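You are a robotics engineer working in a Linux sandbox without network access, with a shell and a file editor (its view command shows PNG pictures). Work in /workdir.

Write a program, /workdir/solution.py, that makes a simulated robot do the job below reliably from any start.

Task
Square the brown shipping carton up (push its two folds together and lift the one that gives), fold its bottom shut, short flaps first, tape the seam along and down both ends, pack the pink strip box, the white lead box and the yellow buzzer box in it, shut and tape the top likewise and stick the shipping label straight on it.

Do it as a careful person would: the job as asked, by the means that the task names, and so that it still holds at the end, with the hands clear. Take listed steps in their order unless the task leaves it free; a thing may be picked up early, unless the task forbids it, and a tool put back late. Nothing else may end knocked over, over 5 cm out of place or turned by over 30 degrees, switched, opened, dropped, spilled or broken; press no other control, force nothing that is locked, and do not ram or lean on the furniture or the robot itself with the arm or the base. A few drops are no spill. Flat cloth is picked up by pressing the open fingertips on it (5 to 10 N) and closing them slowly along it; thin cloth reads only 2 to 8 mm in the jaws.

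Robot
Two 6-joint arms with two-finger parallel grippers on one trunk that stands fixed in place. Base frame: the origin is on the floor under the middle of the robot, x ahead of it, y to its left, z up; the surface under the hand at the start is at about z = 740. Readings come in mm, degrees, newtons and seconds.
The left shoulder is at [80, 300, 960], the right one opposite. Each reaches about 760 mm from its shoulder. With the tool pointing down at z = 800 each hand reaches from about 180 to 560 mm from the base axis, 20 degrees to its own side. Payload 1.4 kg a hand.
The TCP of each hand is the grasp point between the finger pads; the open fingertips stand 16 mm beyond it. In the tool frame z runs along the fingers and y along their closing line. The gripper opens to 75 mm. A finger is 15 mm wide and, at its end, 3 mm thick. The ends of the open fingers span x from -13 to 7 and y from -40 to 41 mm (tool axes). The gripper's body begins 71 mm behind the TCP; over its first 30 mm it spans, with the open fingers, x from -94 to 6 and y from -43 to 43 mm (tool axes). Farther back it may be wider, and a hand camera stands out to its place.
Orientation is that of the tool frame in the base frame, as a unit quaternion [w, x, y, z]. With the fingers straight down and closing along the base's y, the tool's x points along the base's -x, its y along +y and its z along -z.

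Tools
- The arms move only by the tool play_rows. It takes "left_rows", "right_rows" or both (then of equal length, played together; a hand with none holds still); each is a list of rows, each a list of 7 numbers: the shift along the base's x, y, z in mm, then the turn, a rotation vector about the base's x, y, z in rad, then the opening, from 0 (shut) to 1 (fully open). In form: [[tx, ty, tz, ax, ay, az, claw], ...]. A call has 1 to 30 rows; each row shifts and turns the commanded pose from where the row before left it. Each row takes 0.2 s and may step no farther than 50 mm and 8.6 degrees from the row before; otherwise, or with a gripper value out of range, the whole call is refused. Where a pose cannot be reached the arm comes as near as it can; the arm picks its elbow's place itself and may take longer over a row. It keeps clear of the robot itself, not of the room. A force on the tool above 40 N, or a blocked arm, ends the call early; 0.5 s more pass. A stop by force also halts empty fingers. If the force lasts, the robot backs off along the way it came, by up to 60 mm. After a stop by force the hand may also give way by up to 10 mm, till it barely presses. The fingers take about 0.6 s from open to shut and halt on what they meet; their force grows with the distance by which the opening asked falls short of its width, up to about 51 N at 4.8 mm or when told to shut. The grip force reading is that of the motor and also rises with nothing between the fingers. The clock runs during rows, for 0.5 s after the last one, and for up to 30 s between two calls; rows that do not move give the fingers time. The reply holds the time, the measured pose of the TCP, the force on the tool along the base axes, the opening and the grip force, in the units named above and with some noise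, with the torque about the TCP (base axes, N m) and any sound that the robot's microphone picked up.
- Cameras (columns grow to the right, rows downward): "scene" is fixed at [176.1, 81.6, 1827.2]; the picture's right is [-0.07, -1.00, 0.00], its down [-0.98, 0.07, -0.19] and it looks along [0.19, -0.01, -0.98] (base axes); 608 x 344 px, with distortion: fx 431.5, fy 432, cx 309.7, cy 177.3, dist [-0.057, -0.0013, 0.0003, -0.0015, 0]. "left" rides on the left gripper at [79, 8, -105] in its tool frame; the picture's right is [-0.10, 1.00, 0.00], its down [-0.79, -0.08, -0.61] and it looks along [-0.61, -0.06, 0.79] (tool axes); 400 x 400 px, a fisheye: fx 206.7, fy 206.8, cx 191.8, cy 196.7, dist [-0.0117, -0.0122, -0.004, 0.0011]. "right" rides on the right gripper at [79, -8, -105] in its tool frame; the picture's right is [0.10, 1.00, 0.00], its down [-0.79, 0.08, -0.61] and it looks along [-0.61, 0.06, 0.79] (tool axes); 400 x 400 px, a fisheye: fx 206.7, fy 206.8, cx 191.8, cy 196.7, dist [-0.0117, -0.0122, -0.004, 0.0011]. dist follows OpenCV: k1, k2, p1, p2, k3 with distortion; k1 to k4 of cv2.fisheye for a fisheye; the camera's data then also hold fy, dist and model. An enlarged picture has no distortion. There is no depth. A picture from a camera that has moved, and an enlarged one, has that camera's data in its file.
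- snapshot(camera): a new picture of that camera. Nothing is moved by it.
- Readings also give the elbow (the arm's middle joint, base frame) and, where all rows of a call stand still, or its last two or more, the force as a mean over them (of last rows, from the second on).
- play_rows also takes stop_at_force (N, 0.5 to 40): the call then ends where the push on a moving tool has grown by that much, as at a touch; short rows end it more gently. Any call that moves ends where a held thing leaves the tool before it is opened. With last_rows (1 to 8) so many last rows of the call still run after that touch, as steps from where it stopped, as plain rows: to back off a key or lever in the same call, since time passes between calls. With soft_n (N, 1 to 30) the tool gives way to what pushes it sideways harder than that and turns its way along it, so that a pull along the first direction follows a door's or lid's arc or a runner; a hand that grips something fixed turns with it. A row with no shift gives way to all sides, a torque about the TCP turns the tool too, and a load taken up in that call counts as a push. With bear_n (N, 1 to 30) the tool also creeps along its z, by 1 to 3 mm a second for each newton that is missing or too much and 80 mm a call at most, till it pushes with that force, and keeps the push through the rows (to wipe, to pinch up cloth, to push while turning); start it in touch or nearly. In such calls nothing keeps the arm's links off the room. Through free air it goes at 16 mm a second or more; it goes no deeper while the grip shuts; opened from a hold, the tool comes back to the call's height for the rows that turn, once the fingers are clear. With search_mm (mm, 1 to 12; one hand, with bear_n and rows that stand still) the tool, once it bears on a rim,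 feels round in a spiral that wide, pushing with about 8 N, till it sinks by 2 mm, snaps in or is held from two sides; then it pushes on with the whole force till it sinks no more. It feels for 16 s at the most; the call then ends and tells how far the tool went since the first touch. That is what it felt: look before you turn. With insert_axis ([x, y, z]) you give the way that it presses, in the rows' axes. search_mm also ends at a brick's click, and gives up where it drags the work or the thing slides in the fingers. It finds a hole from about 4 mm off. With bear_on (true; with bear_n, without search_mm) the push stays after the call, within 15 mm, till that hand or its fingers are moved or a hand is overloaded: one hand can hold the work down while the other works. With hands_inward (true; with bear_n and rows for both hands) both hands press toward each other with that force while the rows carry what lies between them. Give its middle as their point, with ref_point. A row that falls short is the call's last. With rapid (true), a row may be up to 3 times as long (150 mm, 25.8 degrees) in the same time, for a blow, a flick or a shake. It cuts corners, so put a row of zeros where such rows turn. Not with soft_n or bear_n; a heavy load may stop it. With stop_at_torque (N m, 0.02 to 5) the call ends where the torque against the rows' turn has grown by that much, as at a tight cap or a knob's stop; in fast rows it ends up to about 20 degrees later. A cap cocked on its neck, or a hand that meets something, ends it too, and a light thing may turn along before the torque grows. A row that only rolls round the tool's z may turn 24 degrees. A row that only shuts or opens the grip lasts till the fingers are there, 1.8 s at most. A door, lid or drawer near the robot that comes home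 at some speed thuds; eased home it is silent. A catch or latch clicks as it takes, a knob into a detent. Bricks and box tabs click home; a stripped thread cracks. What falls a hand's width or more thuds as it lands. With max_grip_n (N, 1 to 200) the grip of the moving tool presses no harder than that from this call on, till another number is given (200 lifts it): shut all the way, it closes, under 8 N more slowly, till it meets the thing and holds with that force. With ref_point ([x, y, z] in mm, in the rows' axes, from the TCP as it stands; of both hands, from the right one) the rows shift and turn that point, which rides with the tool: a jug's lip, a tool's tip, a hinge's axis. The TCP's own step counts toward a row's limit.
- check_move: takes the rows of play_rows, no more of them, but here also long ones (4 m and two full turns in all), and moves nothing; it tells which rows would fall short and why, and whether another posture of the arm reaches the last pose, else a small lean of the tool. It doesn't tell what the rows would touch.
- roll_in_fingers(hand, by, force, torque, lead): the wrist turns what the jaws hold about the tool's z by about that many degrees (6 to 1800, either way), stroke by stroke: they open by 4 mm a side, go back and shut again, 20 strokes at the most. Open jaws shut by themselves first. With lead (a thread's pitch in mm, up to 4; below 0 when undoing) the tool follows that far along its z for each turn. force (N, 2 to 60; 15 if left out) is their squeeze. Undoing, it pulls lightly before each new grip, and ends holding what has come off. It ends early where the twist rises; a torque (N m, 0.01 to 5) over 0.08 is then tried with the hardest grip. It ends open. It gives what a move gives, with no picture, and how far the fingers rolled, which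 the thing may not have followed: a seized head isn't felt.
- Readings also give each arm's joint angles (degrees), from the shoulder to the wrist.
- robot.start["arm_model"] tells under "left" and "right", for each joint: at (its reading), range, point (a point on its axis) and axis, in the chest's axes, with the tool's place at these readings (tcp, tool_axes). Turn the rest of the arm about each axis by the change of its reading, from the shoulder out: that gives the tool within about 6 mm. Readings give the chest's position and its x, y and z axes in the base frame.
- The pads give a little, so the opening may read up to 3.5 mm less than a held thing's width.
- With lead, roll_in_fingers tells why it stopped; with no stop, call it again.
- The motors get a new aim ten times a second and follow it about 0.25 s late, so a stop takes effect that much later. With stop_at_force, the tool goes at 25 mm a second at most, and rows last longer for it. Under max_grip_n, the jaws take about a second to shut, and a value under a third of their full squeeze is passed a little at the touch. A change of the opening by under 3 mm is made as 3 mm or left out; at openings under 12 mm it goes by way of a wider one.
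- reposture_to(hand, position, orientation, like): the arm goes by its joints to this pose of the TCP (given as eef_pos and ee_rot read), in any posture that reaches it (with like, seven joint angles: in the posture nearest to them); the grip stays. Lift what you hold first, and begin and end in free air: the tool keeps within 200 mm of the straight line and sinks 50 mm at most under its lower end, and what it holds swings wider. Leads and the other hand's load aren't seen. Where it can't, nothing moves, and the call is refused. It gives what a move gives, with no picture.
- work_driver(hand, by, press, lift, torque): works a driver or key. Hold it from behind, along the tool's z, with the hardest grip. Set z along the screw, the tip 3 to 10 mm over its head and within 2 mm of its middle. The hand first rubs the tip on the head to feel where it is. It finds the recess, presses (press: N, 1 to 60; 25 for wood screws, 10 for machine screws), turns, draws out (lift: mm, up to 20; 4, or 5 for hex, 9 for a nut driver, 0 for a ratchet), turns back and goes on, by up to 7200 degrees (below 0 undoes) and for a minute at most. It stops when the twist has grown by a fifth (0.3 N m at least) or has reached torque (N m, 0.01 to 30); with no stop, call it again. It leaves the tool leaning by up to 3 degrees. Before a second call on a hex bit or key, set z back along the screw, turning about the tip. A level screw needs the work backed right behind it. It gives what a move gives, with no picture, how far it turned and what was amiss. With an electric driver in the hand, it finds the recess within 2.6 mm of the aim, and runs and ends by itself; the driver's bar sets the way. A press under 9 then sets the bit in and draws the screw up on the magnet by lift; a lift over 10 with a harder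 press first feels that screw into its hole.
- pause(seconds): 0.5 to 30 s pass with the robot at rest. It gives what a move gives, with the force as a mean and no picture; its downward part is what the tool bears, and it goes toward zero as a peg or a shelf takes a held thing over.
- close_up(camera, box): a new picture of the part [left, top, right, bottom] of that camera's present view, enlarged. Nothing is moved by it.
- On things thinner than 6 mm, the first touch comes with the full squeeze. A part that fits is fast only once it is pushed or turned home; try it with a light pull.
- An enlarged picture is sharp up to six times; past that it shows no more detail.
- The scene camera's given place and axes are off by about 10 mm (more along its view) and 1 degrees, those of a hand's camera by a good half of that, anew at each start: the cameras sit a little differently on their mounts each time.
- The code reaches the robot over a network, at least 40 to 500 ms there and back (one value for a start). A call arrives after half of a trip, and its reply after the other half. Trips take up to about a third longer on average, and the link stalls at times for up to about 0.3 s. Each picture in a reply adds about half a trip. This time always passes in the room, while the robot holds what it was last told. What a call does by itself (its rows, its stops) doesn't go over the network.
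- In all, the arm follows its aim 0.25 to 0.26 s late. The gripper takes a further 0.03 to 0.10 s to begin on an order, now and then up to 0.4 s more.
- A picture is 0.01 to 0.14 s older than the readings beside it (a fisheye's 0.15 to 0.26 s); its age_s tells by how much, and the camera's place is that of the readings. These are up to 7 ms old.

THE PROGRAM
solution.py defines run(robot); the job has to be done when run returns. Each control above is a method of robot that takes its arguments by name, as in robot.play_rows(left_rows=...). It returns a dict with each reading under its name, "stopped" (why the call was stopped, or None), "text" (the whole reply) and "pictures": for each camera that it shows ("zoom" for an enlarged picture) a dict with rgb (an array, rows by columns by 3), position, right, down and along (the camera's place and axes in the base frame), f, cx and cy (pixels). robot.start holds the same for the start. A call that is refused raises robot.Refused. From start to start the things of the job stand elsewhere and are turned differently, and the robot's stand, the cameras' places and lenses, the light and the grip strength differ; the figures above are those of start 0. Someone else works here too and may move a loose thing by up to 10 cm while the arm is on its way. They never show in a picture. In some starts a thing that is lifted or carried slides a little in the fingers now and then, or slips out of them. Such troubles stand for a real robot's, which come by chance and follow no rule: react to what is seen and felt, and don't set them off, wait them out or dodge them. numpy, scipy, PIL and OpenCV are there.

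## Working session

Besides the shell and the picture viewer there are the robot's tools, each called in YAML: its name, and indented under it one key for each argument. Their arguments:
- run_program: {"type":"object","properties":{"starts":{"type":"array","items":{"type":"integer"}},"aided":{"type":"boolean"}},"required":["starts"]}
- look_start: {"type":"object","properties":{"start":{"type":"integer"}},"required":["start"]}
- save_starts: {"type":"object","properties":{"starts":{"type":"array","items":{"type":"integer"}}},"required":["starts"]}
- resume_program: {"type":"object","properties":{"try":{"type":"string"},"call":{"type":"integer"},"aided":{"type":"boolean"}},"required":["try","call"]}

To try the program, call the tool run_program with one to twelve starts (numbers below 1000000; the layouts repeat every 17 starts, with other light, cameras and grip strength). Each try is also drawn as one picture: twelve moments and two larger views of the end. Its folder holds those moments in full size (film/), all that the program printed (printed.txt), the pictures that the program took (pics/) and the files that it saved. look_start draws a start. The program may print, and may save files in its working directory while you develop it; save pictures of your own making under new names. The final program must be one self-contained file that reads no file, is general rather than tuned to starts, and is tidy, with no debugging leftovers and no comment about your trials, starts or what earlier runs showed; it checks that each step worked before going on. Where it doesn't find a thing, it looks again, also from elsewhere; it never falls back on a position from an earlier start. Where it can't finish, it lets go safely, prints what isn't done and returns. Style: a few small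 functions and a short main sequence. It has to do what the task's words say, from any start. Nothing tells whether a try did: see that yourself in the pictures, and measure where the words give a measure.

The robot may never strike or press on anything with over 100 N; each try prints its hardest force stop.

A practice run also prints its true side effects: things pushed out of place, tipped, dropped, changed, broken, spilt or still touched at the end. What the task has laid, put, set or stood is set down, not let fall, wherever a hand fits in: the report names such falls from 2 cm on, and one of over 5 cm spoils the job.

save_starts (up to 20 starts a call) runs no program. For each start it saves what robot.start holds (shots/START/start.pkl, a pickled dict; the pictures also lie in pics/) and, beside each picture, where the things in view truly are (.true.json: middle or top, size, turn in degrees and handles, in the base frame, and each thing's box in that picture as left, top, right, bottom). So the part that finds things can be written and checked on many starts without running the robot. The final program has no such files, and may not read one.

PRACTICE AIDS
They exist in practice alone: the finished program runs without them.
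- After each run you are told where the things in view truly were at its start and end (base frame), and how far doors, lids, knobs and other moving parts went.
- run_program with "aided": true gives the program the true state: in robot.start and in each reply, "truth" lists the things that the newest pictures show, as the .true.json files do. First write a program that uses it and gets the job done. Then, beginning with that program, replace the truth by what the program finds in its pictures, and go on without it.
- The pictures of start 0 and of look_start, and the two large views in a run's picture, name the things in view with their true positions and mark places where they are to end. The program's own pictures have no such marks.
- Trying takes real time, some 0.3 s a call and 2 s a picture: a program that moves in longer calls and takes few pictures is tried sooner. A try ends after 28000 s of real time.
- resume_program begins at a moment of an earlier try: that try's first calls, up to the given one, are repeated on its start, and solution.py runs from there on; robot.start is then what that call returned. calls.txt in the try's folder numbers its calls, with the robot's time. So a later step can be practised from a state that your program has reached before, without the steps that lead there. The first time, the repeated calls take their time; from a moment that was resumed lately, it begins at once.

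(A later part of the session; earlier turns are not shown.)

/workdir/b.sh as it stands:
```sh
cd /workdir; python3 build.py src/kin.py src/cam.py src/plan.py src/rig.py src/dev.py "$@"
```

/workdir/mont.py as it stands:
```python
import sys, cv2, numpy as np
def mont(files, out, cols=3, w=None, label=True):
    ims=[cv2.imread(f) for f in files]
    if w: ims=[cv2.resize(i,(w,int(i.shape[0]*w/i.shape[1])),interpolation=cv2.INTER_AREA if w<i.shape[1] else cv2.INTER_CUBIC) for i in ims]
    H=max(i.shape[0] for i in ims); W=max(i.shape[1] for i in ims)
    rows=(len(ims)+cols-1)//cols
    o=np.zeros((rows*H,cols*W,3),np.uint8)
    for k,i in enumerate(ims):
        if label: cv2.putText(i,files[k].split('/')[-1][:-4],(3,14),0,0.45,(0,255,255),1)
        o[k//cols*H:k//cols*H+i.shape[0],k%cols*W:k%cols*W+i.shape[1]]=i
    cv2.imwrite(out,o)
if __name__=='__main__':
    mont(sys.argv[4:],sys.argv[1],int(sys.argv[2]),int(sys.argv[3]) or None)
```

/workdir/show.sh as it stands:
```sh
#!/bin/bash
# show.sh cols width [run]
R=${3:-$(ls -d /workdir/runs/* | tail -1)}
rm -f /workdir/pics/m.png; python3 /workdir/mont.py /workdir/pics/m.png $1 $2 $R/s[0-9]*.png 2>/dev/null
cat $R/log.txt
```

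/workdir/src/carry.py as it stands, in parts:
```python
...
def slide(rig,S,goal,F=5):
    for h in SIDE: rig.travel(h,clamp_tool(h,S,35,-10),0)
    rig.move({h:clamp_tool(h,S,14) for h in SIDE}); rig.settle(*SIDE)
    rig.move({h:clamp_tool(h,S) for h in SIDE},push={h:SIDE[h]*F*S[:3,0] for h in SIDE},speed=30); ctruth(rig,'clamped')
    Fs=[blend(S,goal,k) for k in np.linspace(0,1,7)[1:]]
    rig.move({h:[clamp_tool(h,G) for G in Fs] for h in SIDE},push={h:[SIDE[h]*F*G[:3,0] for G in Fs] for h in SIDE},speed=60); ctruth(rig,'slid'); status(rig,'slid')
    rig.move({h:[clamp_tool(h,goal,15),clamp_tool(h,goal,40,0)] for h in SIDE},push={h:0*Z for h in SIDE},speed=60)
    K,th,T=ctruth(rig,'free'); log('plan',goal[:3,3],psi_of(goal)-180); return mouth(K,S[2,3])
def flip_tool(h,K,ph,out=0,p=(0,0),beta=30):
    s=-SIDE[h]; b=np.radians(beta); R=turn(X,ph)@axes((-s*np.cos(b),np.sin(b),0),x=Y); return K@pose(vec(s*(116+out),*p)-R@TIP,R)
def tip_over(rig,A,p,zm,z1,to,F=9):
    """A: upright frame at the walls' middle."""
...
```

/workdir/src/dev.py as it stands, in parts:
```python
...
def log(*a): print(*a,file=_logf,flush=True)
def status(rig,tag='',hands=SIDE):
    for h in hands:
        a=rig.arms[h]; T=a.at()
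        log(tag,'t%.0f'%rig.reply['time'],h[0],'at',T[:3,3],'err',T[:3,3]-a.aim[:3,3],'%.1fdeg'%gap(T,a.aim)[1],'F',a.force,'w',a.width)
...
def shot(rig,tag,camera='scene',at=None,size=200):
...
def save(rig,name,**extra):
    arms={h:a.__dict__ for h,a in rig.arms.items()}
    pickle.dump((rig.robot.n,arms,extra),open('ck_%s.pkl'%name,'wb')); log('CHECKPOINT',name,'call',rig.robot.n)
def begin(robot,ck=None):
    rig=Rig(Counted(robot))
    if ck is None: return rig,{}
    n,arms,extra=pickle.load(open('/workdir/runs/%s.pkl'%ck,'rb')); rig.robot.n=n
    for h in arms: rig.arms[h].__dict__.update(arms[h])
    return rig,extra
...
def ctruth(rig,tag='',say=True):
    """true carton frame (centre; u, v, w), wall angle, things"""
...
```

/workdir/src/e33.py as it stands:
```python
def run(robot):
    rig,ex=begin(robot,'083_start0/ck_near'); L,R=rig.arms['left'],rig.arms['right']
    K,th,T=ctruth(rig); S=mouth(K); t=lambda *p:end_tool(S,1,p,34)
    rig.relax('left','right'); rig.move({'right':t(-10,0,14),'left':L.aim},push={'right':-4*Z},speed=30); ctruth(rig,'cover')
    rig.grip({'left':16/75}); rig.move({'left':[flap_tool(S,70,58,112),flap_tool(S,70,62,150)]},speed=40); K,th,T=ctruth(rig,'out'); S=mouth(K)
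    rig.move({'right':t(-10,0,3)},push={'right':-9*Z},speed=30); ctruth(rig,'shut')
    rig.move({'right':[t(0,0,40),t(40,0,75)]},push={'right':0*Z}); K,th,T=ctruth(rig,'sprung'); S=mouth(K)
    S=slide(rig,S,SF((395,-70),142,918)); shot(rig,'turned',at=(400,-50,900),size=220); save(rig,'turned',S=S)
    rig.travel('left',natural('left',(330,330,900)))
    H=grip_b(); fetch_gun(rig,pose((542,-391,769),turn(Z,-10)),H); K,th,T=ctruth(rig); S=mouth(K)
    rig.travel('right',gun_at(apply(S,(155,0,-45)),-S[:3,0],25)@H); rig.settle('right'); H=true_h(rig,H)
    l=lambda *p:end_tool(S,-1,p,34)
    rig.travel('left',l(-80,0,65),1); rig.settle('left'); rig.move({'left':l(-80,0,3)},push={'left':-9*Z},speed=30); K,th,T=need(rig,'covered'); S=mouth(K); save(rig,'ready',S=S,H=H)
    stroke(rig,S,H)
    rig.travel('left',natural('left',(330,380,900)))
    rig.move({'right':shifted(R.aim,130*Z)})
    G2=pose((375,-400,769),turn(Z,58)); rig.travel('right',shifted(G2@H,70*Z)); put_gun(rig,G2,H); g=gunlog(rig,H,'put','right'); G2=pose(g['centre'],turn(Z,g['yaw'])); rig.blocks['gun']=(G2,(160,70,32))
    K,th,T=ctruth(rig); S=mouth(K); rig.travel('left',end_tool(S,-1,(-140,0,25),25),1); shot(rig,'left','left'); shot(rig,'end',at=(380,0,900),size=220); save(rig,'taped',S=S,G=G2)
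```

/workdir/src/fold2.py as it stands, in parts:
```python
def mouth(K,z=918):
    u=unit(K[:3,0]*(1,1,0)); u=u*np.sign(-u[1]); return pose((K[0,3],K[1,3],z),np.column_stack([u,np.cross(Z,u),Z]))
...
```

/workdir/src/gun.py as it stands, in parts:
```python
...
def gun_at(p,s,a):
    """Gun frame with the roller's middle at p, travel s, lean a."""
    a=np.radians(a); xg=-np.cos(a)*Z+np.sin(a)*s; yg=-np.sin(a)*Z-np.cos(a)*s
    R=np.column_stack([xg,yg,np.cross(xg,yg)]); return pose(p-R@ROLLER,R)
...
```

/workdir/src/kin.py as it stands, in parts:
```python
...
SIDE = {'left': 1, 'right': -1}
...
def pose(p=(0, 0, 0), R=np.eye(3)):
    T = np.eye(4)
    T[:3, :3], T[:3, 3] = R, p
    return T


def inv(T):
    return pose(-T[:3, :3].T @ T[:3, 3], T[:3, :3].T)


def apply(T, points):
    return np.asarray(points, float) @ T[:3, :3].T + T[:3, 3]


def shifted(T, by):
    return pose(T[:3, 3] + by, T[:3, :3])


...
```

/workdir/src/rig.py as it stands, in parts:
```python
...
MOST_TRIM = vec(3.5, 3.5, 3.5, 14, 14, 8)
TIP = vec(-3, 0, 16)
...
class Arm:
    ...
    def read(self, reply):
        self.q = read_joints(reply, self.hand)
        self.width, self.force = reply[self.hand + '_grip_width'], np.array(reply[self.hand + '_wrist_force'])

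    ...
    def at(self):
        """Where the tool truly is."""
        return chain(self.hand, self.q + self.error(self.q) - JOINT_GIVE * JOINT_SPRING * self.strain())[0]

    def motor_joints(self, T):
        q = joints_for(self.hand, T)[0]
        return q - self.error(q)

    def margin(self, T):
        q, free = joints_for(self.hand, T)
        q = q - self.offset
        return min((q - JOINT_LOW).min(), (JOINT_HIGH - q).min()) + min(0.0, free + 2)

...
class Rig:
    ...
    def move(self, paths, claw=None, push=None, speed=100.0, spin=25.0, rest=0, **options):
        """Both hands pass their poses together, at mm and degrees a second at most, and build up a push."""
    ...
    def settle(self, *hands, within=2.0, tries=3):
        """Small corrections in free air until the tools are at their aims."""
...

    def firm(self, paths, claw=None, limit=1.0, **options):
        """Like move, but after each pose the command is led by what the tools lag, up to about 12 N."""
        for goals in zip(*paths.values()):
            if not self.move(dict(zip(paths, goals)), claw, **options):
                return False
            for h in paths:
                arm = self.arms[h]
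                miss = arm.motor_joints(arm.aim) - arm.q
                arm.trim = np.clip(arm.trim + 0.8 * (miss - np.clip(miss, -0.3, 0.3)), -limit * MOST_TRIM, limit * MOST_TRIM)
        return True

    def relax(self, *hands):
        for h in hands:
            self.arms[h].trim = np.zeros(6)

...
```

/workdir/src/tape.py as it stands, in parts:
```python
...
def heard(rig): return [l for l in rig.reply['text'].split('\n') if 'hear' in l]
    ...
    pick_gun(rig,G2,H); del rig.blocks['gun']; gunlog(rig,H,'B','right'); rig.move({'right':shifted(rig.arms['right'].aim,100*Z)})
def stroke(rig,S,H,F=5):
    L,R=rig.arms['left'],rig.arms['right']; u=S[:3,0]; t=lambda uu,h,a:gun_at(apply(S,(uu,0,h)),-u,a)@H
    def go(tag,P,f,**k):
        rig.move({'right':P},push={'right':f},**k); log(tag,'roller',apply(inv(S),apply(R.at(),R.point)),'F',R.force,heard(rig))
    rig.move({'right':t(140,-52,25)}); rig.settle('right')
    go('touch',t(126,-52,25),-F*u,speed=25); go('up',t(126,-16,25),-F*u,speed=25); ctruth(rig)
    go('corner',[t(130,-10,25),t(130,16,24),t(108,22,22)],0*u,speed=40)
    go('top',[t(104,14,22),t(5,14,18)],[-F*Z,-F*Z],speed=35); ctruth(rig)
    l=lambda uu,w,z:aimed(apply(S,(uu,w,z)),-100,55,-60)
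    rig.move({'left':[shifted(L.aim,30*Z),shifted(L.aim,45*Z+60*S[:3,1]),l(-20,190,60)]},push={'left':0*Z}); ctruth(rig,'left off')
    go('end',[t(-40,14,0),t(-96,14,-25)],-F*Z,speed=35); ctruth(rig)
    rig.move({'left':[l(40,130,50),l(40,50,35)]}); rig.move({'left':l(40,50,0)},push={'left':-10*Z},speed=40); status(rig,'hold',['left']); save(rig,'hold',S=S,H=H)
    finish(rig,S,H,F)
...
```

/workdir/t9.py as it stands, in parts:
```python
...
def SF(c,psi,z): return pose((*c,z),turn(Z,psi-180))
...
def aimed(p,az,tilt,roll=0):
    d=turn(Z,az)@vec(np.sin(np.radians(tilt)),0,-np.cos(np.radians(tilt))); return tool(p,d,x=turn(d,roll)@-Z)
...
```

```bash
cd /workdir; ./show.sh 2 560
```

```text
    th=87 bB=69 fB=65 lB=89 lT=-1 rB=89 | c [396.4 -38.  866.3] yaw -82.1 uz -0.00 v [ 0.  0. -1.] 
   cover th=87 bB=69 fB=65 lB=89 lT=-1 rB=89 | c [395.7 -38.  866.3] yaw -82.2 uz -0.00 v [-0.  0. -1.] 
   out th=88 bB=63 fB=68 fT=1 lB=89 lT=-1 rB=89 | c [394.5 -38.3 866.3] yaw -82.0 uz -0.00 v [-0.  0. -1.] 
   shut th=88 bB=70 fB=78 lB=89 lT=-1 rB=89 | c [395.5 -37.7 866.3] yaw -82.0 uz -0.00 v [-0.  0. -1.] 
   sprung th=87 bB=40 fB=40 lB=88 lT=-1 rB=88 | c [404.5 -46.7 866.3] yaw -82.0 uz -0.00 v [ 0.  0. -1.] 
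   clamped th=87 bB=40 fB=40 lB=88 lT=-1 rB=88 | c [403.2 -41.5 866.3] yaw -78.8 uz -0.00 v [-0. -0. -1.] 
   slid th=87 bB=40 fB=40 lB=88 lT=-1 rB=88 | c [387.3 -71.1 867. ] yaw -36.2 uz -0.01 v [-0.01  0.   -1.  ] 
slid t209 l at [305.7  14.5 895. ] err [ 4.5 -1.7  5.7] 1.6deg F [-1.6  2.7  0.8] w 0.0
slid t209 r at [ 477.2 -149.4  895.5] err [-6.3  4.7  2.7] 1.8deg F [-3.2 -2.5  0.9] w 0.0
   free th=87 bB=40 fB=40 lB=88 lT=-1 rB=88 | c [388.7 -71.7 866.3] yaw -36.2 uz -0.00 v [-0.  0. -1.] 
plan [395. -70. 918.] -38.0
CHECKPOINT turned call 175
put gun ([384.0, -410.0, 769.0], 58.0, 0) mine [ 378.5 -401.7  841.6] roller [ 496.9 -309.2  841.9] err [ 3.3 -1.7 -2.2] F [-0.1 -0.4 -2. ] [] []
B gun ([396.0, -417.0, 806.0], 58.0, 1) mine [ 385.6 -411.2  804.7] roller [ 503.3 -317.8  804.3] err [ 1.5 -1.  -4.7] F [-0.1 -0.2 -6.7] [] []
    th=87 bB=40 fB=40 lB=88 lT=-1 rB=88 | c [388.7 -71.7 866.3] yaw -36.2 uz -0.00 v [-0.  0. -1.] 
true gun ([612.0, -224.0, 989.0], 143.0, 91) mine [ 597.9 -224.5  981.1] roller [ 512.8 -162.7  873.9] err [-0.9  0.6  0.9] F [ 0.3 -0.1 -2. ] [] []
   covered th=87 bB=89 fB=84 lB=90 lT=-1 rB=90 | c [387.5 -72.5 866.3] yaw -35.8 uz -0.00 v [ 0.  0. -1.] 
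CHECKPOINT ready call 212
touch roller [122.7  -0.7 -56. ] F [ 8.9 -5.1 -5.8] []
up roller [122.2  -0.3 -22.6] F [ 3.7 -2.5 -7.4] ['heard: rip']
    th=87 bB=90 fB=86 lB=90 lT=-1 rB=90 | c [387.5 -72.5 866.3] yaw -35.8 uz -0.00 v [ 0.  0. -1.] 
corner roller [109.1   1.8  18.5] F [ 6.6 -0.5 -1.8] []
top roller [117.    2.6  -5.4] F [10.3 -6.5 -1.8] ['heard: rip, rip']
    th=87 bB=90 fB=86 lB=90 lT=-1 rB=90 | c [384.5 -69.9 869.2] yaw -35.8 uz 0.03 v [ 0.02 -0.02 -1.  ] 
UNREACHABLE left [482.3 107.5 985.9] (array([ -9.1,  62.1,  20.7,  98.4, -55. ,  31.5]), np.float64(-10.363087979310677))
   left off th=87 bB=90 fB=86 lB=90 rB=90 | c [306.   -6.3 866.3] yaw -38.0 uz 0.00 v [ 0.  0. -1.] 
end roller [-51.7  -3.4  25.8] F [ 6.6 -1.9  1.9] []
    th=87 bB=89 fB=86 lB=90 rB=90 | c [277.2  78.6 897.9] yaw -8.7 uz 0.33 v [ 0.32 -0.08 -0.94] 
UNREACHABLE left [485.2  89.3 983.8] (array([-11.2,  65.9,  13.8,  98.7, -55. ,  28. ]), np.float64(-10.9306128656801))
hold t298 l at [440.8 -20.9 881.1] err [ -8.3  20.2 -44.9] 11.0deg F [-0.9  1.4  5.8] w 75.0
CHECKPOINT hold call 229
corner roller [-126.1    4.3   19.6] F [0.  0.6 5. ] []
touch roller [-86.3 -21.8   0.4] F [-0.3  2.2 -3.7] []
    th=92 bB=90 fB=86 lB=90 rB=90 | c [280.7  96.  866.4] yaw -9.2 uz -0.00 v [-0. -0. -1.] 
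down roller [-73.2 -37.8 -34.1] F [-2.2 -2.8  1.8] []
    th=92 bB=90 fB=86 lB=90 rB=90 | c [280.7  96.  866.3] yaw -9.2 uz -0.00 v [-0. -0. -1.] 
tilt roller [-83.6 -23.3 -54.8] F [-1.4 -1.  -7.3] []
pull roller [-107.2  -26.9  -70.2] F [ 0.6 -7.3 -0.5] []
    th=92 bB=90 bT=6 fB=86 lB=90 rB=90 | c [281.8 105.3 866.4] yaw -10.2 uz 0.00 v [-0. -0. -1.] 
UNREACHABLE left [482.3 107.5 985.9] (array([ -9.1,  62.1,  20.7,  98.4, -55. ,  31.5]), np.float64(-10.363087979310677))
UNREACHABLE left [486.7 135.6 988. ] (array([ -6.7,  55.1,  31.3,  92.3, -49.8,  28.5]), np.float64(-4.346809163447574))
put gun ([404.0, -397.0, 769.0], 60.0, 0) mine [ 375.7 -400.4  841.1] roller [ 493.1 -306.7  841.8] err [ 1.  -0.5 -2.6] F [-0.5 -0.9 -1.7] [] []
    th=92 bB=90 bT=2 fB=86 lB=90 rB=90 | c [292.  150.  866.3] yaw -15.0 uz -0.00 v [-0.  0. -1.] 
CHECKPOINT taped call 257
```

View /workdir/pics/m.png

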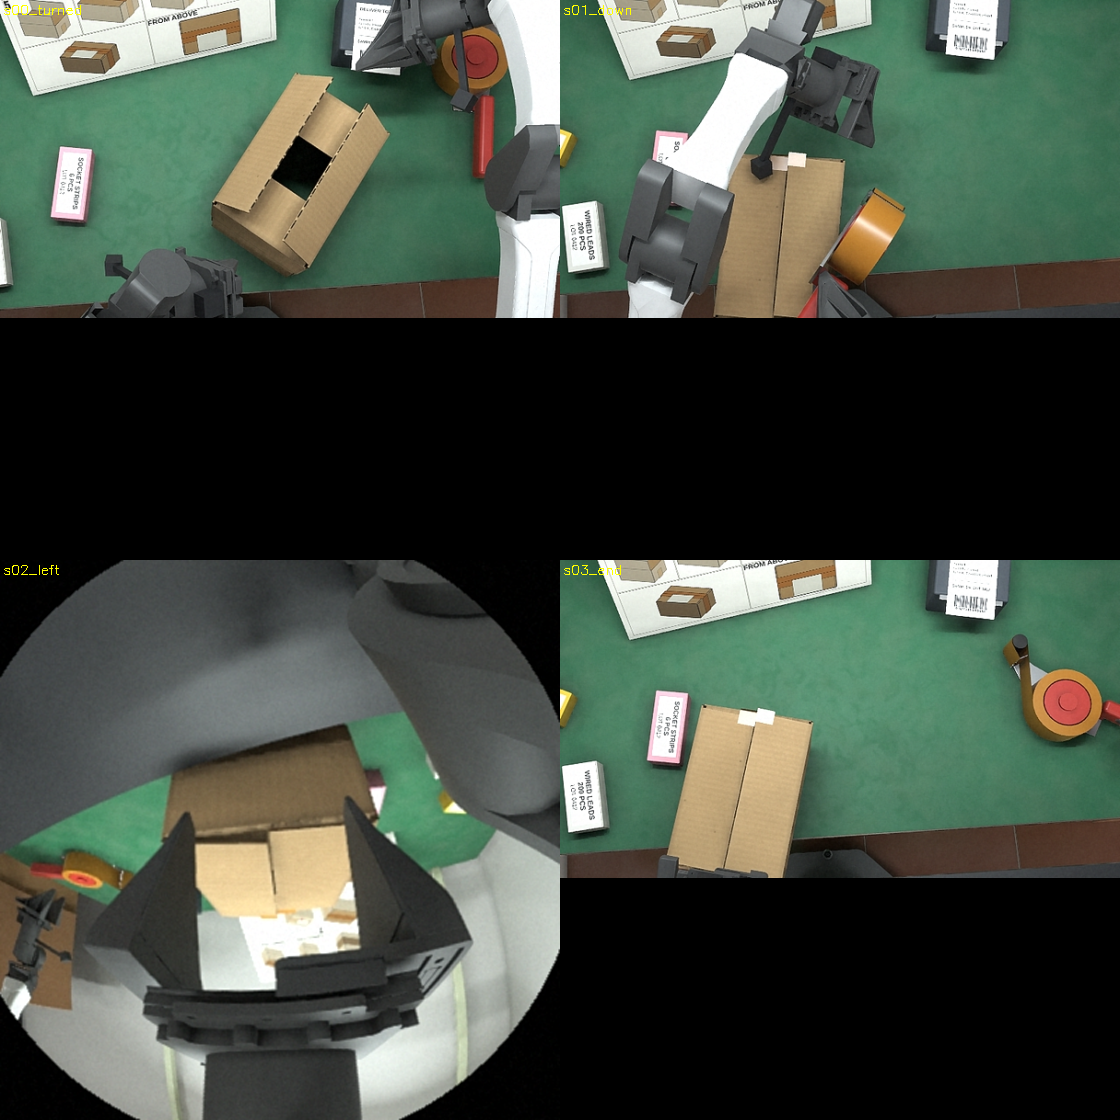

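```bash
cd /workdir; python3 - <<'E'
s=open('src/rig.py').read()
a=s.index('    def firm('); b=s.index('    def relax(')
s=s[:a]+'''    def firm(self, paths, push=None, bearing=None, limit=1.0, **options):
        """Like move, but after each pose the command is led by what the tools lag, except along a bearing direction."""
        for goals in zip(*paths.values()):
            if not self.move(dict(zip(paths, goals)), push=push, **options):
                return False
            for h in paths:
                arm, free = self.arms[h], (bearing or {}).get(h, np.zeros(3))
                off = apply(arm.at(), arm.point) - apply(arm.aim, arm.point)
                miss = arm.motor_joints(shifted(arm.aim, free * (free @ off))) - arm.q
                arm.trim = np.clip(arm.trim + 0.8 * (miss - np.clip(miss, -0.3, 0.3)), -limit * MOST_TRIM, limit * MOST_TRIM)
        return True

'''+s[b:]
open('src/rig.py','w').write(s)
E
cat > t12.py <<'E'
from t9 import *
for z in (918,843):
  S=SF((390,-70),143,z)
  for p in ((40,50,0),(40,50,25),(20,70,25),(0,100,25),(-40,130,25),(-80,150,30),(20,50,0)):
    print(z,p,[[int(margin('left',aimed(apply(S,p),az,t,-60))) for t in (45,55,65)] for az in (-100,-85,-70)])
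E
python3 t12.py
```

```text
918 (40, 50, 0) [[25, 36, 26], [48, 44, 36], [61, 55, 50]]
918 (40, 50, 25) [[17, 32, 26], [43, 44, 36], [59, 55, 50]]
918 (20, 70, 25) [[20, 31, 25], [44, 42, 34], [59, 53, 47]]
918 (0, 100, 25) [[19, 27, 24], [42, 40, 31], [57, 50, 43]]
918 (-40, 130, 25) [[19, 23, 23], [40, 37, 27], [54, 46, 38]]
918 (-80, 150, 30) [[18, 19, 17], [38, 35, 25], [51, 42, 34]]
918 (20, 50, 0) [[30, 36, 26], [51, 43, 36], [61, 55, 49]]
843 (40, 50, 0) [[40, 36, 26], [52, 44, 36], [61, 55, 50]]
843 (40, 50, 25) [[36, 36, 26], [52, 44, 36], [61, 55, 50]]
843 (20, 70, 25) [[37, 35, 25], [51, 42, 34], [59, 53, 47]]
843 (0, 100, 25) [[35, 34, 24], [49, 40, 31], [57, 50, 43]]
843 (-40, 130, 25) [[34, 33, 23], [47, 37, 27], [54, 46, 38]]
843 (-80, 150, 30) [[33, 33, 23], [45, 35, 25], [51, 42, 34]]
843 (20, 50, 0) [[45, 36, 26], [52, 43, 36], [61, 55, 49]]
```

```bash
cd /workdir; python3 - <<'E'
s=open('src/tape.py').read()
a=s.index('def stroke(')
s=s[:a]+'''def roll(rig,S,H,tag,way,n=None,F=5,**k):
    R=rig.arms['right']; u=S[:3,0]
    for uu,h,a in way:
        rig.firm({'right':[gun_at(apply(S,(uu,0,h)),-u,a)@H]},push={'right':0*Z if n is None else -F*n},bearing={} if n is None else {'right':n},**k)
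        log(tag,(uu,h),'roller',apply(inv(S),apply(R.at(),R.point)),'F',S[:3,:3].T@R.force,'trim',R.trim,heard(rig))
def side_hold(S,*p): return aimed(apply(S,p),-100,55,-60)
def stroke(rig,S,H,F=5):
    L,R=rig.arms['left'],rig.arms['right']; u=S[:3,0]
    rig.move({'right':gun_at(apply(S,(140,0,-52)),-u,25)@H}); rig.settle('right')
    roll(rig,S,H,'up',[(126,-52,25),(126,-34,25),(126,-16,25)],u,F,speed=25); ctruth(rig)
    roll(rig,S,H,'corner',[(132,-4,25),(132,22,24),(112,26,23),(96,24,22),(94,20,22)],speed=40)
    roll(rig,S,H,'top',[(92,14,22),(65,14,21),(35,14,20),(5,14,18)],Z,F,speed=35); ctruth(rig); save(rig,'half',S=S,H=H)
    rig.move({'left':[shifted(L.aim,25*Z),shifted(L.aim,35*Z+70*S[:3,1]),side_hold(S,-50,135,25)]},{'left':0},push={'left':0*Z}); ctruth(rig,'left off')
    roll(rig,S,H,'end',[(-25,14,6),(-60,14,-10),(-92,14,-25)],Z,F,speed=35); ctruth(rig)
    rig.move({'left':[side_hold(S,10,100,25),side_hold(S,40,50,25)]}); rig.move({'left':side_hold(S,40,50,0)},push={'left':-12*Z},speed=40); status(rig,'hold',['left']); save(rig,'hold',S=S,H=H)
    finish(rig,S,H,F)
def finish(rig,S,H,F=5):
    u=S[:3,0]
    roll(rig,S,H,'edge',[(-104,14,-30)],Z,F,speed=35)
    roll(rig,S,H,'corner',[(-120,22,-38),(-138,16,-48),(-138,-16,-55),(-134,-22,-55)],speed=40); ctruth(rig)
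    roll(rig,S,H,'down',[(-126,-22,-55),(-126,-40,-55),(-126,-56,-55)],-u,F,speed=25); ctruth(rig); shot(rig,'down',at=(380,0,900),size=220)
    roll(rig,S,H,'tilt',[(-132,-58,-28)],-u,.6*F,spin=14); rig.relax('right'); roll(rig,S,H,'pull',[(-160,-72,-25)],speed=30); ctruth(rig)
    rig.move({'left':[side_hold(S,40,55,30),side_hold(S,-30,130,30)]},push={'left':0*Z})
'''
open('src/tape.py','w').write(s)
s=open('src/e33.py').read()
a=s.index("    stroke(rig")
open('src/e34.py','w').write("def run(robot):\n    rig,ex=begin(robot,'084_start0/ck_ready'); L,R=rig.arms['left'],rig.arms['right']; S,H=ex['S'],ex['H']; ctruth(rig)\n"+s[a:])
E
./b.sh src/fold2.py src/fold3.py src/gun.py src/tape.py src/carry.py src/e34.py
```

```text
(no output)
```

resume_program:
  try: "084_start0"
  call: 212
  aided: true

```text
start 0: the program ran to its end; ended at 352 s after 59 calls; force stops 0; side effects: none; picture: runs/085_start0/film.png
truly, at the start (base frame, mm): pink strip box middle [420.0, 270.0, 758.0], turned 171.0 degrees; brown shipping carton inside top [348.0, 84.0, 818.0], turned -87.0 degrees; white lead box middle [317.0, 406.0, 759.0], turned -175.0 degrees; yellow buzzer box middle [477.0, 471.0, 757.0], turned 65.0 degrees; shipping label middle [613.0, -229.0, 815.0], turned -101.0 degrees; brown shipping carton back bottom flap middle [311.0, -68.0, 751.0], turned to 0.0 degrees (shut 90.0, open 0.0); brown shipping carton front bottom flap middle [303.0, 81.0, 742.0], turned to 0.0 degrees (shut 90.0, open 0.0); brown shipping carton left bottom flap middle [306.0, 117.0, 748.0], turned to 0.0 degrees (shut 90.0, open 0.0); brown shipping carton back wall middle [400.0, -64.0, 751.0], turned to 178.0 degrees (shut 90.0, open 0.0); brown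 shipping carton left wall middle [390.0, 121.0, 748.0], turned to 2.0 degrees (shut 90.0, open 0.0); brown shipping carton back top flap middle [489.0, -59.0, 751.0], turned to 0.0 degrees (shut 90.0, open 0.0); brown shipping carton front top flap middle [481.0, 91.0, 742.0], turned to 0.0 degrees (shut 90.0, open 0.0); brown shipping carton left top flap middle [475.0, 126.0, 748.0], turned to 0.0 degrees (shut 90.0, open 0.0)
truly, at the end (base frame, mm): brown shipping carton middle [344.0, -142.0, 866.0], turned -33.0 degrees; pink strip box middle [420.0, 270.0, 758.0], turned 171.0 degrees; brown shipping carton inside top [386.0, -78.0, 911.0], turned -33.0 degrees; white lead box middle [317.0, 406.0, 759.0], turned -175.0 degrees; yellow buzzer box middle [477.0, 471.0, 757.0], turned 65.0 degrees; shipping label middle [613.0, -229.0, 815.0], turned -101.0 degrees; brown shipping carton left bottom flap middle [326.0, -41.0, 913.0], turned to 90.0 degrees (shut 90.0, open 0.0); red tape gun middle [394.0, -400.0, 769.0], turned 60.0 degrees; brown shipping carton left wall middle [295.0, -19.0, 866.0], turned to 87.4 degrees (shut 90.0, open 0.0); brown shipping carton front bottom flap middle [365.0, -110.0, 917.0], turned to 90.3 degrees (shut 90.0, open 0.0); brown shipping carton back bottom flap middle [413.0, -49.0, 917.0], turned to 90.3 degrees (shut 90.0, open 0.0); brown shipping carton left top flap middle [294.0, -18.0, 782.0], turned to -1.2 degrees (shut 90.0, open 0.0); brown shipping carton back wall middle [433.0, -17.0, 866.0], turned to 92.6 degrees (shut 90.0, open 0.0); brown shipping carton right bottom flap middle [452.0, -118.0, 913.0], turned to 90.0 degrees (shut 90.0, open 0.0); brown shipping carton front top flap middle [345.0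, -142.0, 778.0], turned to 0.8 degrees (shut 90.0, open 0.0); brown shipping carton back top flap middle [433.0, -18.0, 778.0], turned to 1.6 degrees (shut 90.0, open 0.0)
truly, parts that move: brown shipping carton back bottom flap turns from 90 (shut) to 0 (open) degrees: 0 at the start, 0 to 90.3 on the way, 90.3 at the end; brown shipping carton front bottom flap turns from 90 (shut) to 0 (open) degrees: 0 at the start, 0 to 90.3 on the way, 90.3 at the end; brown shipping carton left bottom flap turns from 90 (shut) to 0 (open) degrees: 0 at the start, 0 to 90 on the way, 90 at the end; brown shipping carton back wall turns from 90 (shut) to 0 (open) degrees: 178 at the start, 92.4 to 178 on the way, 92.6 at the end; brown shipping carton left wall turns from 90 (shut) to 0 (open) degrees: 2 at the start, 2 to 87.6 on the way, 87.4 at the end; brown shipping carton back top flap turns from 90 (shut) to 0 (open) degrees: 0 at the start, -2.2 to 2.9 on the way, 1.6 at the end; brown shipping carton front top flap turns from 90 (shut) to 0 (open) degrees: 0 at the start, -0.2 to 1.2 on the way, 0.8 at the end; brown shipping carton left top flap turns from 90 (shut) to 0 (open) degrees: 0 at the start, -1.3 to 0 on the way, -1.2 at the end
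```

```bash
cd /workdir; ./show.sh 3 450
```

```text
    th=87 bB=89 fB=85 lB=90 lT=-1 rB=90 | c [387.5 -72.5 866.3] yaw -35.8 uz -0.00 v [ 0.  0. -1.] 
up (126, -52) roller [123.4   0.2 -56.6] F [10.8  2.  -4.4] trim [ 0.  -0.7  0.5 -0.2 -0.5 -0.1] []
up (126, -34) roller [122.1   1.1 -39.3] F [ 5.3  0.5 -7.8] trim [ 0.  -0.9  0.5  0.2 -1.1 -0.4] ['heard: rip']
up (126, -16) roller [122.1   0.1 -23. ] F [ 5.6  0.5 -8.4] trim [ 0.  -1.   0.4  0.5 -1.3 -0.6] ['heard: rip']
    th=87 bB=90 fB=86 lB=90 lT=-1 rB=90 | c [387.5 -72.5 866.3] yaw -35.8 uz -0.00 v [ 0.  0. -1.] 
corner (132, -4) roller [137.    2.2   4.7] F [-5.7 -2.3 -4.5] trim [ 0.  -0.2  0.5  0.5 -1.3 -0.1] []
corner (132, 22) roller [136.2   2.   17.6] F [-1.3  0.1 -7.1] trim [ 0.  -0.2  0.2  1.5 -1.  -0.1] []
corner (112, 26) roller [111.9  -2.9  21.2] F [ 6.1  3.  -1.7] trim [ 0.  -0.2  0.2  1.1 -0.9 -0.1] []
corner (96, 24) roller [95.2 -2.4 20.3] F [ 5.8  2.5 -2.2] trim [ 0.  -0.2  0.2  0.7 -0.6  0.1] []
corner (94, 20) roller [93.6 -0.8 20.4] F [ 6.4  1.6 -1.4] trim [ 0.  -0.1  0.2  0.7 -0.5  0.1] []
top (92, 14) roller [91.3 -1.4 14.5] F [4.3 1.5 4.5] trim [ 0.  -0.  -0.   0.7 -0.3 -0.1] ['heard: rip']
top (65, 14) roller [64.9 -1.1 14.9] F [4.8 2.2 3.1] trim [ 0.   0.1 -0.4  1.1 -0.3 -0.1] ['heard: rip']
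top (35, 14) roller [37.1 -1.5 14.7] F [5.2 1.4 3.3] trim [ 0.   0.1 -0.4  1.1 -0.3 -0.1] ['heard: rip']
top (5, 14) roller [ 4.9 -1.8 14.6] F [3.  1.8 3.5] trim [ 0.   0.1 -0.4  1.  -0.3 -0.1] ['heard: rip']
    th=87 bB=90 bT=3 fB=90 lB=90 lT=-1 rB=90 | c [389.3 -69.9 866.3] yaw -36.0 uz -0.00 v [ 0.  0. -1.] 
CHECKPOINT half call 231
   left off th=87 bB=90 fB=90 lB=90 lT=-1 rB=90 | c [386.9 -72.9 866.3] yaw -36.0 uz -0.00 v [ 0.  0. -1.] 
end (-25, 14) roller [-23.3  -0.8  16.4] F [2.6 2.1 3.5] trim [ 0.   0.6 -1.   1.4 -0.1 -0.1] ['heard: rip']
end (-60, 14) roller [-56.9   0.9  17.6] F [2.3 2.  4.1] trim [ 0.   0.6 -1.   1.4 -0.   0.1] ['heard: rip, rip']
end (-92, 14) roller [-87.2   1.7  18.1] F [ 0.4 -1.4  3.4] trim [-0.   0.2 -1.   1.7  0.6  0.7] ['heard: rip, rip']
    th=87 bB=90 fB=90 lB=90 lT=-1 rB=90 | c [386.9 -72.9 866.3] yaw -36.0 uz -0.00 v [ 0.  0. -1.] 
hold t304 l at [448.6 -41.8 932.6] err [-0.5 -0.7  6.7] 1.6deg F [ 2.9  2.4 17.9] w 0.0
CHECKPOINT hold call 239
edge (-104, 14) roller [-102.3    2.6   19.1] F [1.1 0.  4.1] trim [-0.   0.  -1.   2.1  0.6  0.9] ['heard: rip']
corner (-120, 22) roller [-127.8   -2.4   17.2] F [ 2.5 -3.1 -6.4] trim [-0.2  0.  -0.6  1.3  0.2  0.3] []
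corner (-138, 16) roller [-142.2    1.7   14.6] F [-0.2  0.3 -1.6] trim [-0.2  0.  -0.3  0.8 -0.2  0.1] []
corner (-138, -16) roller [-137.6   -2.1  -17.8] F [ 1.2  0.6 -1.1] trim [-0.2  0.  -0.3  0.6 -0.2 -0. ] []
corner (-134, -22) roller [-130.8   -3.2  -21.9] F [-1.4 -0.1 -1.8] trim [-0.2  0.  -0.3  0.5  0.3 -0. ] []
    th=87 bB=90 bT=-2 fB=90 lB=90 lT=-1 rB=90 | c [384.8 -75.9 866.3] yaw -36.0 uz -0.00 v [ 0.  0. -1.] 
down (-126, -22) roller [-125.     0.   -22.7] F [-7.8  2.9 -5.7] trim [-0.2 -0.3  0.   0.6  1.2 -0. ] ['heard: rip']
down (-126, -40) roller [-126.2    0.4  -41.3] F [-6.1 -1.1 -0.5] trim [-0.2 -0.3  0.   0.6  1.2  0.1] ['heard: rip']
down (-126, -56) roller [-126.4    1.6  -56.6] F [-4.7 -0.  -0.4] trim [-0.2 -0.3  0.   0.6  1.2  0.4] []
    th=87 bB=90 fB=90 lB=90 lT=-1 rB=90 | c [388.2 -80.6 866.3] yaw -32.8 uz -0.00 v [-0. -0. -1.] 
tilt (-132, -58) roller [-125.9    8.1  -42.6] F [-3.1 -0.8 -5. ] trim [-1.2 -0.3  0.2  2.4  3.5  1.5] ['heard: snap']
pull (-160, -72) roller [-160.1    3.1  -69. ] F [ 1.1 -0.7 -1.6] trim [ 0.  -0.   0.1  0.4  0.1  0. ] []
    th=87 bB=90 fB=90 lB=90 lT=-1 rB=90 | c [388.  -80.5 866.3] yaw -32.7 uz -0.00 v [-0. -0. -1.] 
put gun ([394.0, -400.0, 769.0], 60.0, 0) mine [ 373.9 -402.2  838.9] roller [ 491.8 -309.   836. ] err [-1.2 -2.4 -4.7] F [ 0.1 -0.6 -1.9] [] []
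    th=87 bB=90 fB=90 lB=90 rB=90 | c [388.7 -79.5 866.3] yaw -32.8 uz -0.00 v [-0.  0. -1.] 
CHECKPOINT taped call 271
```

View /workdir/pics/m.png

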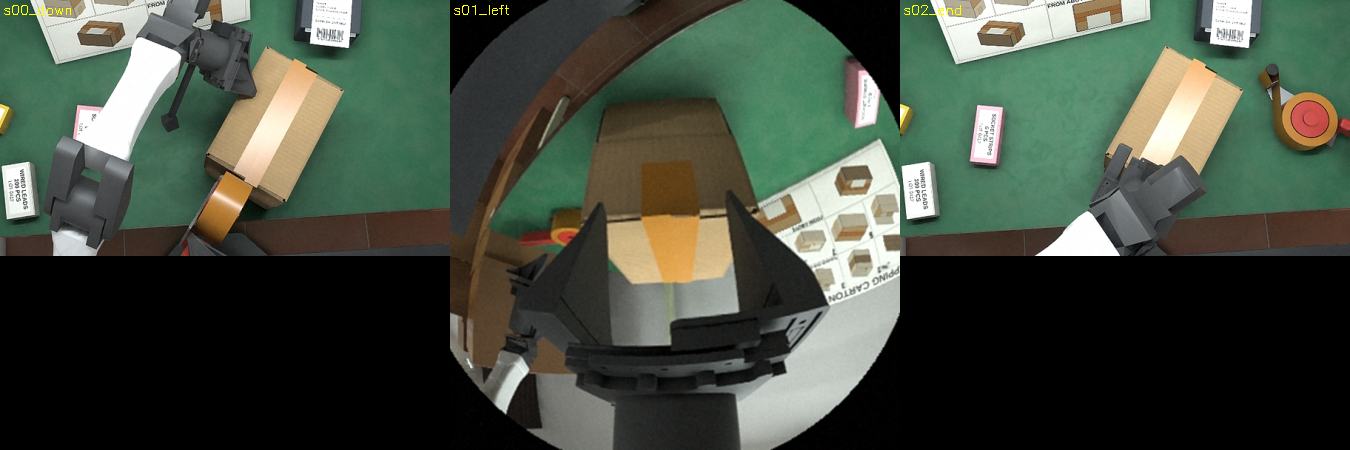

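```bash
cd /workdir; cat > src/e35.py <<'E'
def level(K): S=mouth(K); S[2,3]=K[2,3]; return S
def run(robot):
    rig,ex=begin(robot,'085_start0/ck_taped'); L,R=rig.arms['left'],rig.arms['right']; rig.blocks['gun']=(ex['G'],(160,70,32))
    K,th,T=ctruth(rig); rig.blocks['carton']=(K@pose((0,38,0)),(114,91,79)); note0=note
    globals()['note']=lambda rig,K,th,T:(note0(rig,K,th,T),rig.blocks.update(carton=(K@pose((0,38,0)),(114,91,79))))
    rig.move({'left':shifted(L.aim,40*Z)})
    S=slide(rig,mouth(K),SF((385,-10),90,918)); K,th,T=ctruth(rig)
    K,th,T=tip_over(rig,level(K),(0,8),905,819,(390,-10)); shot(rig,'side',at=(380,0,850),size=220)
    K,th,T=tip_over(rig,level(K),(-12,20),862,792.5,(385,-10)); shot(rig,'up',at=(380,0,850),size=220); save(rig,'upright',G=ex['G'])
E
./b.sh src/fold2.py src/fold3.py src/gun.py src/tape.py src/carry.py src/e35.py
```

```text
(no output)
```

resume_program:
  try: "085_start0"
  call: 271
  aided: true

```text
start 0: the program ran to its end; ended at 414 s after 51 calls; force stops 0; side effects: none; picture: runs/086_start0/film.png
truly, at the start (base frame, mm): pink strip box middle [420.0, 270.0, 758.0], turned 171.0 degrees; brown shipping carton inside top [348.0, 84.0, 818.0], turned -87.0 degrees; white lead box middle [317.0, 406.0, 759.0], turned -175.0 degrees; yellow buzzer box middle [477.0, 471.0, 757.0], turned 65.0 degrees; shipping label middle [613.0, -229.0, 815.0], turned -101.0 degrees; brown shipping carton back bottom flap middle [311.0, -68.0, 751.0], turned to 0.0 degrees (shut 90.0, open 0.0); brown shipping carton front bottom flap middle [303.0, 81.0, 742.0], turned to 0.0 degrees (shut 90.0, open 0.0); brown shipping carton left bottom flap middle [306.0, 117.0, 748.0], turned to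 0.0 degrees (shut 90.0, open 0.0); brown shipping carton back wall middle [400.0, -64.0, 751.0], turned to 178.0 degrees (shut 90.0, open 0.0); brown shipping carton left wall middle [390.0, 121.0, 748.0], turned to 2.0 degrees (shut 90.0, open 0.0); brown shipping carton back top flap middle [489.0, -59.0, 751.0], turned to 0.0 degrees (shut 90.0, open 0.0); brown shipping carton front top flap middle [481.0, 91.0, 742.0], turned to 0.0 degrees (shut 90.0, open 0.0); brown shipping carton left top flap middle [475.0, 126.0, 748.0], turned to 0.0 degrees (shut 90.0, open 0.0)
truly, at the end (base frame, mm): brown shipping carton middle [336.0, -9.0, 866.0], turned -87.0 degrees; pink strip box middle [420.0, 270.0, 758.0], turned 171.0 degrees; brown shipping carton inside top [413.0, -5.0, 911.0], turned -87.0 degrees; yellow buzzer box middle [477.0, 471.0, 757.0], turned 65.0 degrees; shipping label middle [613.0, -229.0, 815.0], turned -101.0 degrees; brown shipping carton right wall middle [420.0, -120.0, 866.0], turned to 87.4 degrees (shut 90.0, open 0.0); brown shipping carton right top flap middle [420.0, -119.0, 782.0], turned to 0.8 degrees (shut 90.0, open 0.0); brown shipping carton left wall middle [407.0, 104.0, 866.0], turned to 87.4 degrees (shut 90.0, open 0.0); brown shipping carton left top flap middle [407.0, 103.0, 782.0], turned to 1.4 degrees (shut 90.0, open 0.0); brown shipping carton right bottom flap middle [419.0, -81.0, 913.0], turned to 89.9 degrees (shut 90.0, open 0.0); brown shipping carton left bottom flap middle [407.0, 66.0, 913.0], turned to 89.9 degrees (shut 90.0, open 0.0); brown shipping carton back wall middle [490.0, -7.0, 866.0], turned to 92.6 degrees (shut 90.0, open 0.0); brown shipping carton back top flap middle [489.0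, -7.0, 778.0], turned to 0.9 degrees (shut 90.0, open 0.0); brown shipping carton front top flap middle [337.0, -9.0, 778.0], turned to 0.8 degrees (shut 90.0, open 0.0); brown shipping carton back bottom flap middle [452.0, -9.0, 917.0], turned to 90.1 degrees (shut 90.0, open 0.0); brown shipping carton front bottom flap middle [374.0, -7.0, 917.0], turned to 90.2 degrees (shut 90.0, open 0.0)
truly, parts that move: brown shipping carton back bottom flap turns from 90 (shut) to 0 (open) degrees: 0 at the start, 0 to 90.3 on the way, 90.1 at the end; brown shipping carton front bottom flap turns from 90 (shut) to 0 (open) degrees: 0 at the start, 0 to 90.3 on the way, 90.2 at the end; brown shipping carton left bottom flap turns from 90 (shut) to 0 (open) degrees: 0 at the start, 0 to 90 on the way, 89.9 at the end; brown shipping carton back wall turns from 90 (shut) to 0 (open) degrees: 178 at the start, 92.6 to 178 on the way, 92.6 at the end; brown shipping carton left wall turns from 90 (shut) to 0 (open) degrees: 2 at the start, 2 to 87.4 on the way, 87.4 at the end; brown shipping carton back top flap turns from 90 (shut) to 0 (open) degrees: 0 at the start, -2.2 to 2.9 on the way, 0.9 at the end; brown shipping carton front top flap turns from 90 (shut) to 0 (open) degrees: 0 at the start, -1.4 to 3.8 on the way, 0.8 at the end; brown shipping carton left top flap turns from 90 (shut) to 0 (open) degrees: 0 at the start, -1.2 to 1.8 on the way, 1.4 at the end
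```

```bash
cd /workdir; ./show.sh 2 550
```

```text
    th=87 bB=90 bT=2 fB=90 lB=90 lT=-1 rB=90 | c [388.7 -79.6 866.4] yaw -32.8 uz 0.00 v [ 0. -0. -1.] 
   clamped th=87 bB=90 bT=1 fB=90 lB=90 lT=-1 rB=90 | c [383.  -74.8 866.3] yaw -31.5 uz 0.00 v [ 0. -0. -1.] 
   slid th=87 bB=90 bT=1 fB=90 lB=90 lT=-1 rB=90 | c [425.7  -5.5 866.3] yaw -84.9 uz -0.00 v [-0.  0. -1.] 
slid t369 l at [382.9 117.1 889.6] err [ 0.3 -3.7  0.3] 1.1deg F [-4.   2.3 -0.5] w 0.0
slid t369 r at [ 375.9 -135.4  889.7] err [-6.2  3.3 -3.1] 1.3deg F [ 4.5 -5.3 -1.2] w 0.0
   free th=87 bB=90 bT=1 fB=90 lB=90 lT=-1 rB=90 | c [425.7  -5.5 866.3] yaw -84.9 uz -0.00 v [-0.  0. -1.] 
plan [385. -10. 918.] -89.99999999999999
    th=87 bB=90 bT=1 fB=90 lB=90 lT=-1 rB=90 | c [425.7  -5.5 866.3] yaw -84.9 uz -0.00 v [-0.  0. -1.] 
   clamped th=87 bB=90 fB=90 lB=90 lT=-1 rB=90 | c [425.1  -5.2 867.3] yaw -83.6 uz 0.01 v [ 0.   -0.01 -1.  ] 
clamped t383 l at [404.2 117.4 880.5] err [-5.4 -7.5  3.1] 3.3deg F [-4.3  9.4  2.9] w 59.6
clamped t383 r at [ 430.8 -134.7  878. ] err [-2.3  2.   0.6] 0.8deg F [ 3.6 -7.6  2. ] w 59.8
   tipping th=87 bB=90 fB=90 fT=1 lB=90 lT=-1 rB=90 | c [371.2 -11.5 866.3] yaw -75.7 uz -0.00 v [-0.  0. -1.] 
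plan [407.9  -7.8 905. ]
   tipping th=87 bB=90 bT=-2 fB=90 fT=1 lB=90 lT=-1 rB=90 | c [367.8 -14.1 866.3] yaw -78.8 uz 0.00 v [ 0. -0. -1.] 
plan [390. -10. 837.]
   tipping th=87 bB=90 bT=-2 fB=90 fT=1 lB=90 lT=-1 rB=90 | c [367.2 -15.5 866.3] yaw -78.9 uz -0.00 v [-0. -0. -1.] 
plan [390. -10. 817.]
   free th=87 bB=90 bT=-2 fB=90 fT=1 lB=90 lT=-1 rB=90 | c [362.  -19.  866.3] yaw -80.1 uz -0.00 v [ 0.  0. -1.] 
UNREACHABLE left [317.2 142.  889.4] (array([-21.6,  -4.5, 179.8, -65.7, -31.6,  69.4]), np.float64(-4.80673748142496))
UNREACHABLE right [ 374.4 -185.7  889.4] (array([  -5.5,    6. ,  150. ,   -5.8,   70.7, -117.5]), np.float64(0.48583412455316477))
UNREACHABLE left [319.  131.7 889.4] (array([-24.9,  -2.4, 178.7, -67.3, -28.5,  68.1]), np.float64(-3.7047397856576367))
UNREACHABLE left [321.6 116.7 889.4] (array([-29.3,   0.3, 176.9, -68.8, -24.3,  66.6]), np.float64(-1.8545305723938554))
   clamped th=87 bB=90 bT=-1 fB=90 lB=90 lT=-1 rB=90 | c [365.  -24.1 866.4] yaw -77.9 uz 0.00 v [ 0. -0. -1.] 
clamped t404 l at [330.9  97.2 911.1] err [  7.6 -10.4  21.7] 5.4deg F [-3.4 11.9  5.3] w 59.6
clamped t404 r at [ 367.5 -153.5  887.2] err [-1.  -2.3 -2.2] 1.3deg F [  5.1 -10.4  -1.8] w 59.6
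UNREACHABLE left [323.2 107.5 900.7] (array([-31.7,  -5.4, 174.8, -61.4, -22. ,  65.7]), np.float64(0.2459400928206037))
   tipping th=87 bB=90 bT=2 fB=90 lB=90 lT=-1 rB=90 | c [396.1 -12.8 866.3] yaw -80.9 uz 0.00 v [ 0.  0. -1.] 
plan [373.5 -14.5 862. ]
   tipping th=87 bB=90 fB=90 lB=90 rB=90 | c [413.1  -9.3 866.3] yaw -86.7 uz -0.00 v [ 0.  0. -1.] 
plan [385.  -10.  810.5]
   tipping th=87 bB=90 fB=90 lB=90 lT=2 rB=90 | c [413.2  -8.3 866.3] yaw -86.7 uz -0.00 v [-0.  0. -1.] 
plan [385.  -10.  790.5]
   free th=87 bB=90 fB=90 lB=90 lT=1 rB=90 | c [413.2  -8.  866.3] yaw -86.7 uz -0.00 v [-0.  0. -1.] 
CHECKPOINT upright call 322
```

View /workdir/pics/m.png

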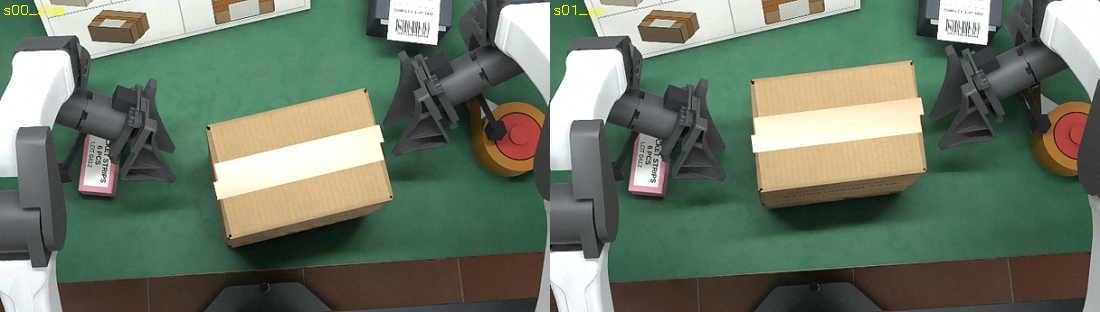

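```bash
cd /workdir; cat > src/e36.py <<'E'
def level(K): S=mouth(K); S[2,3]=K[2,3]; return S
def run(robot):
    rig,ex=begin(robot,'086_start0/ck_upright'); L,R=rig.arms['left'],rig.arms['right']
    for ph,beta,F,claw,p in ((-90,30,9,1,(0,5)),(-90,30,17,1,(0,5)),(-90,17,10,1,(0,5)),(-90,45,10,1,(0,5))):
        K,th,T=ctruth(rig); A=level(K); t=lambda h,G,o=0:flip_tool(h,G,ph,o,p,beta); log('TEST',ph,beta,F)
        rig.move({h:t(h,A,35) for h in SIDE},{h:claw for h in SIDE}); rig.move({h:t(h,A,14) for h in SIDE}); rig.settle(*SIDE)
        rig.move({h:t(h,A) for h in SIDE},push={h:SIDE[h]*F*A[:3,0] for h in SIDE},speed=30); ctruth(rig,'clamped')
        for dz in (12,30,0):
            rig.move({h:t(h,shifted(A,dz*Z)) for h in SIDE},speed=30); K,th,T=ctruth(rig,'dz %d'%dz); log('      ',[(apply(inv(A),apply(rig.arms[h].at(),TIP)),rig.arms[h].force) for h in SIDE])
        rig.move({h:t(h,A,25) for h in SIDE},push={h:0*Z for h in SIDE},speed=40)
E
./b.sh src/fold2.py src/fold3.py src/gun.py src/tape.py src/carry.py src/e36.py
```

```text
(no output)
```

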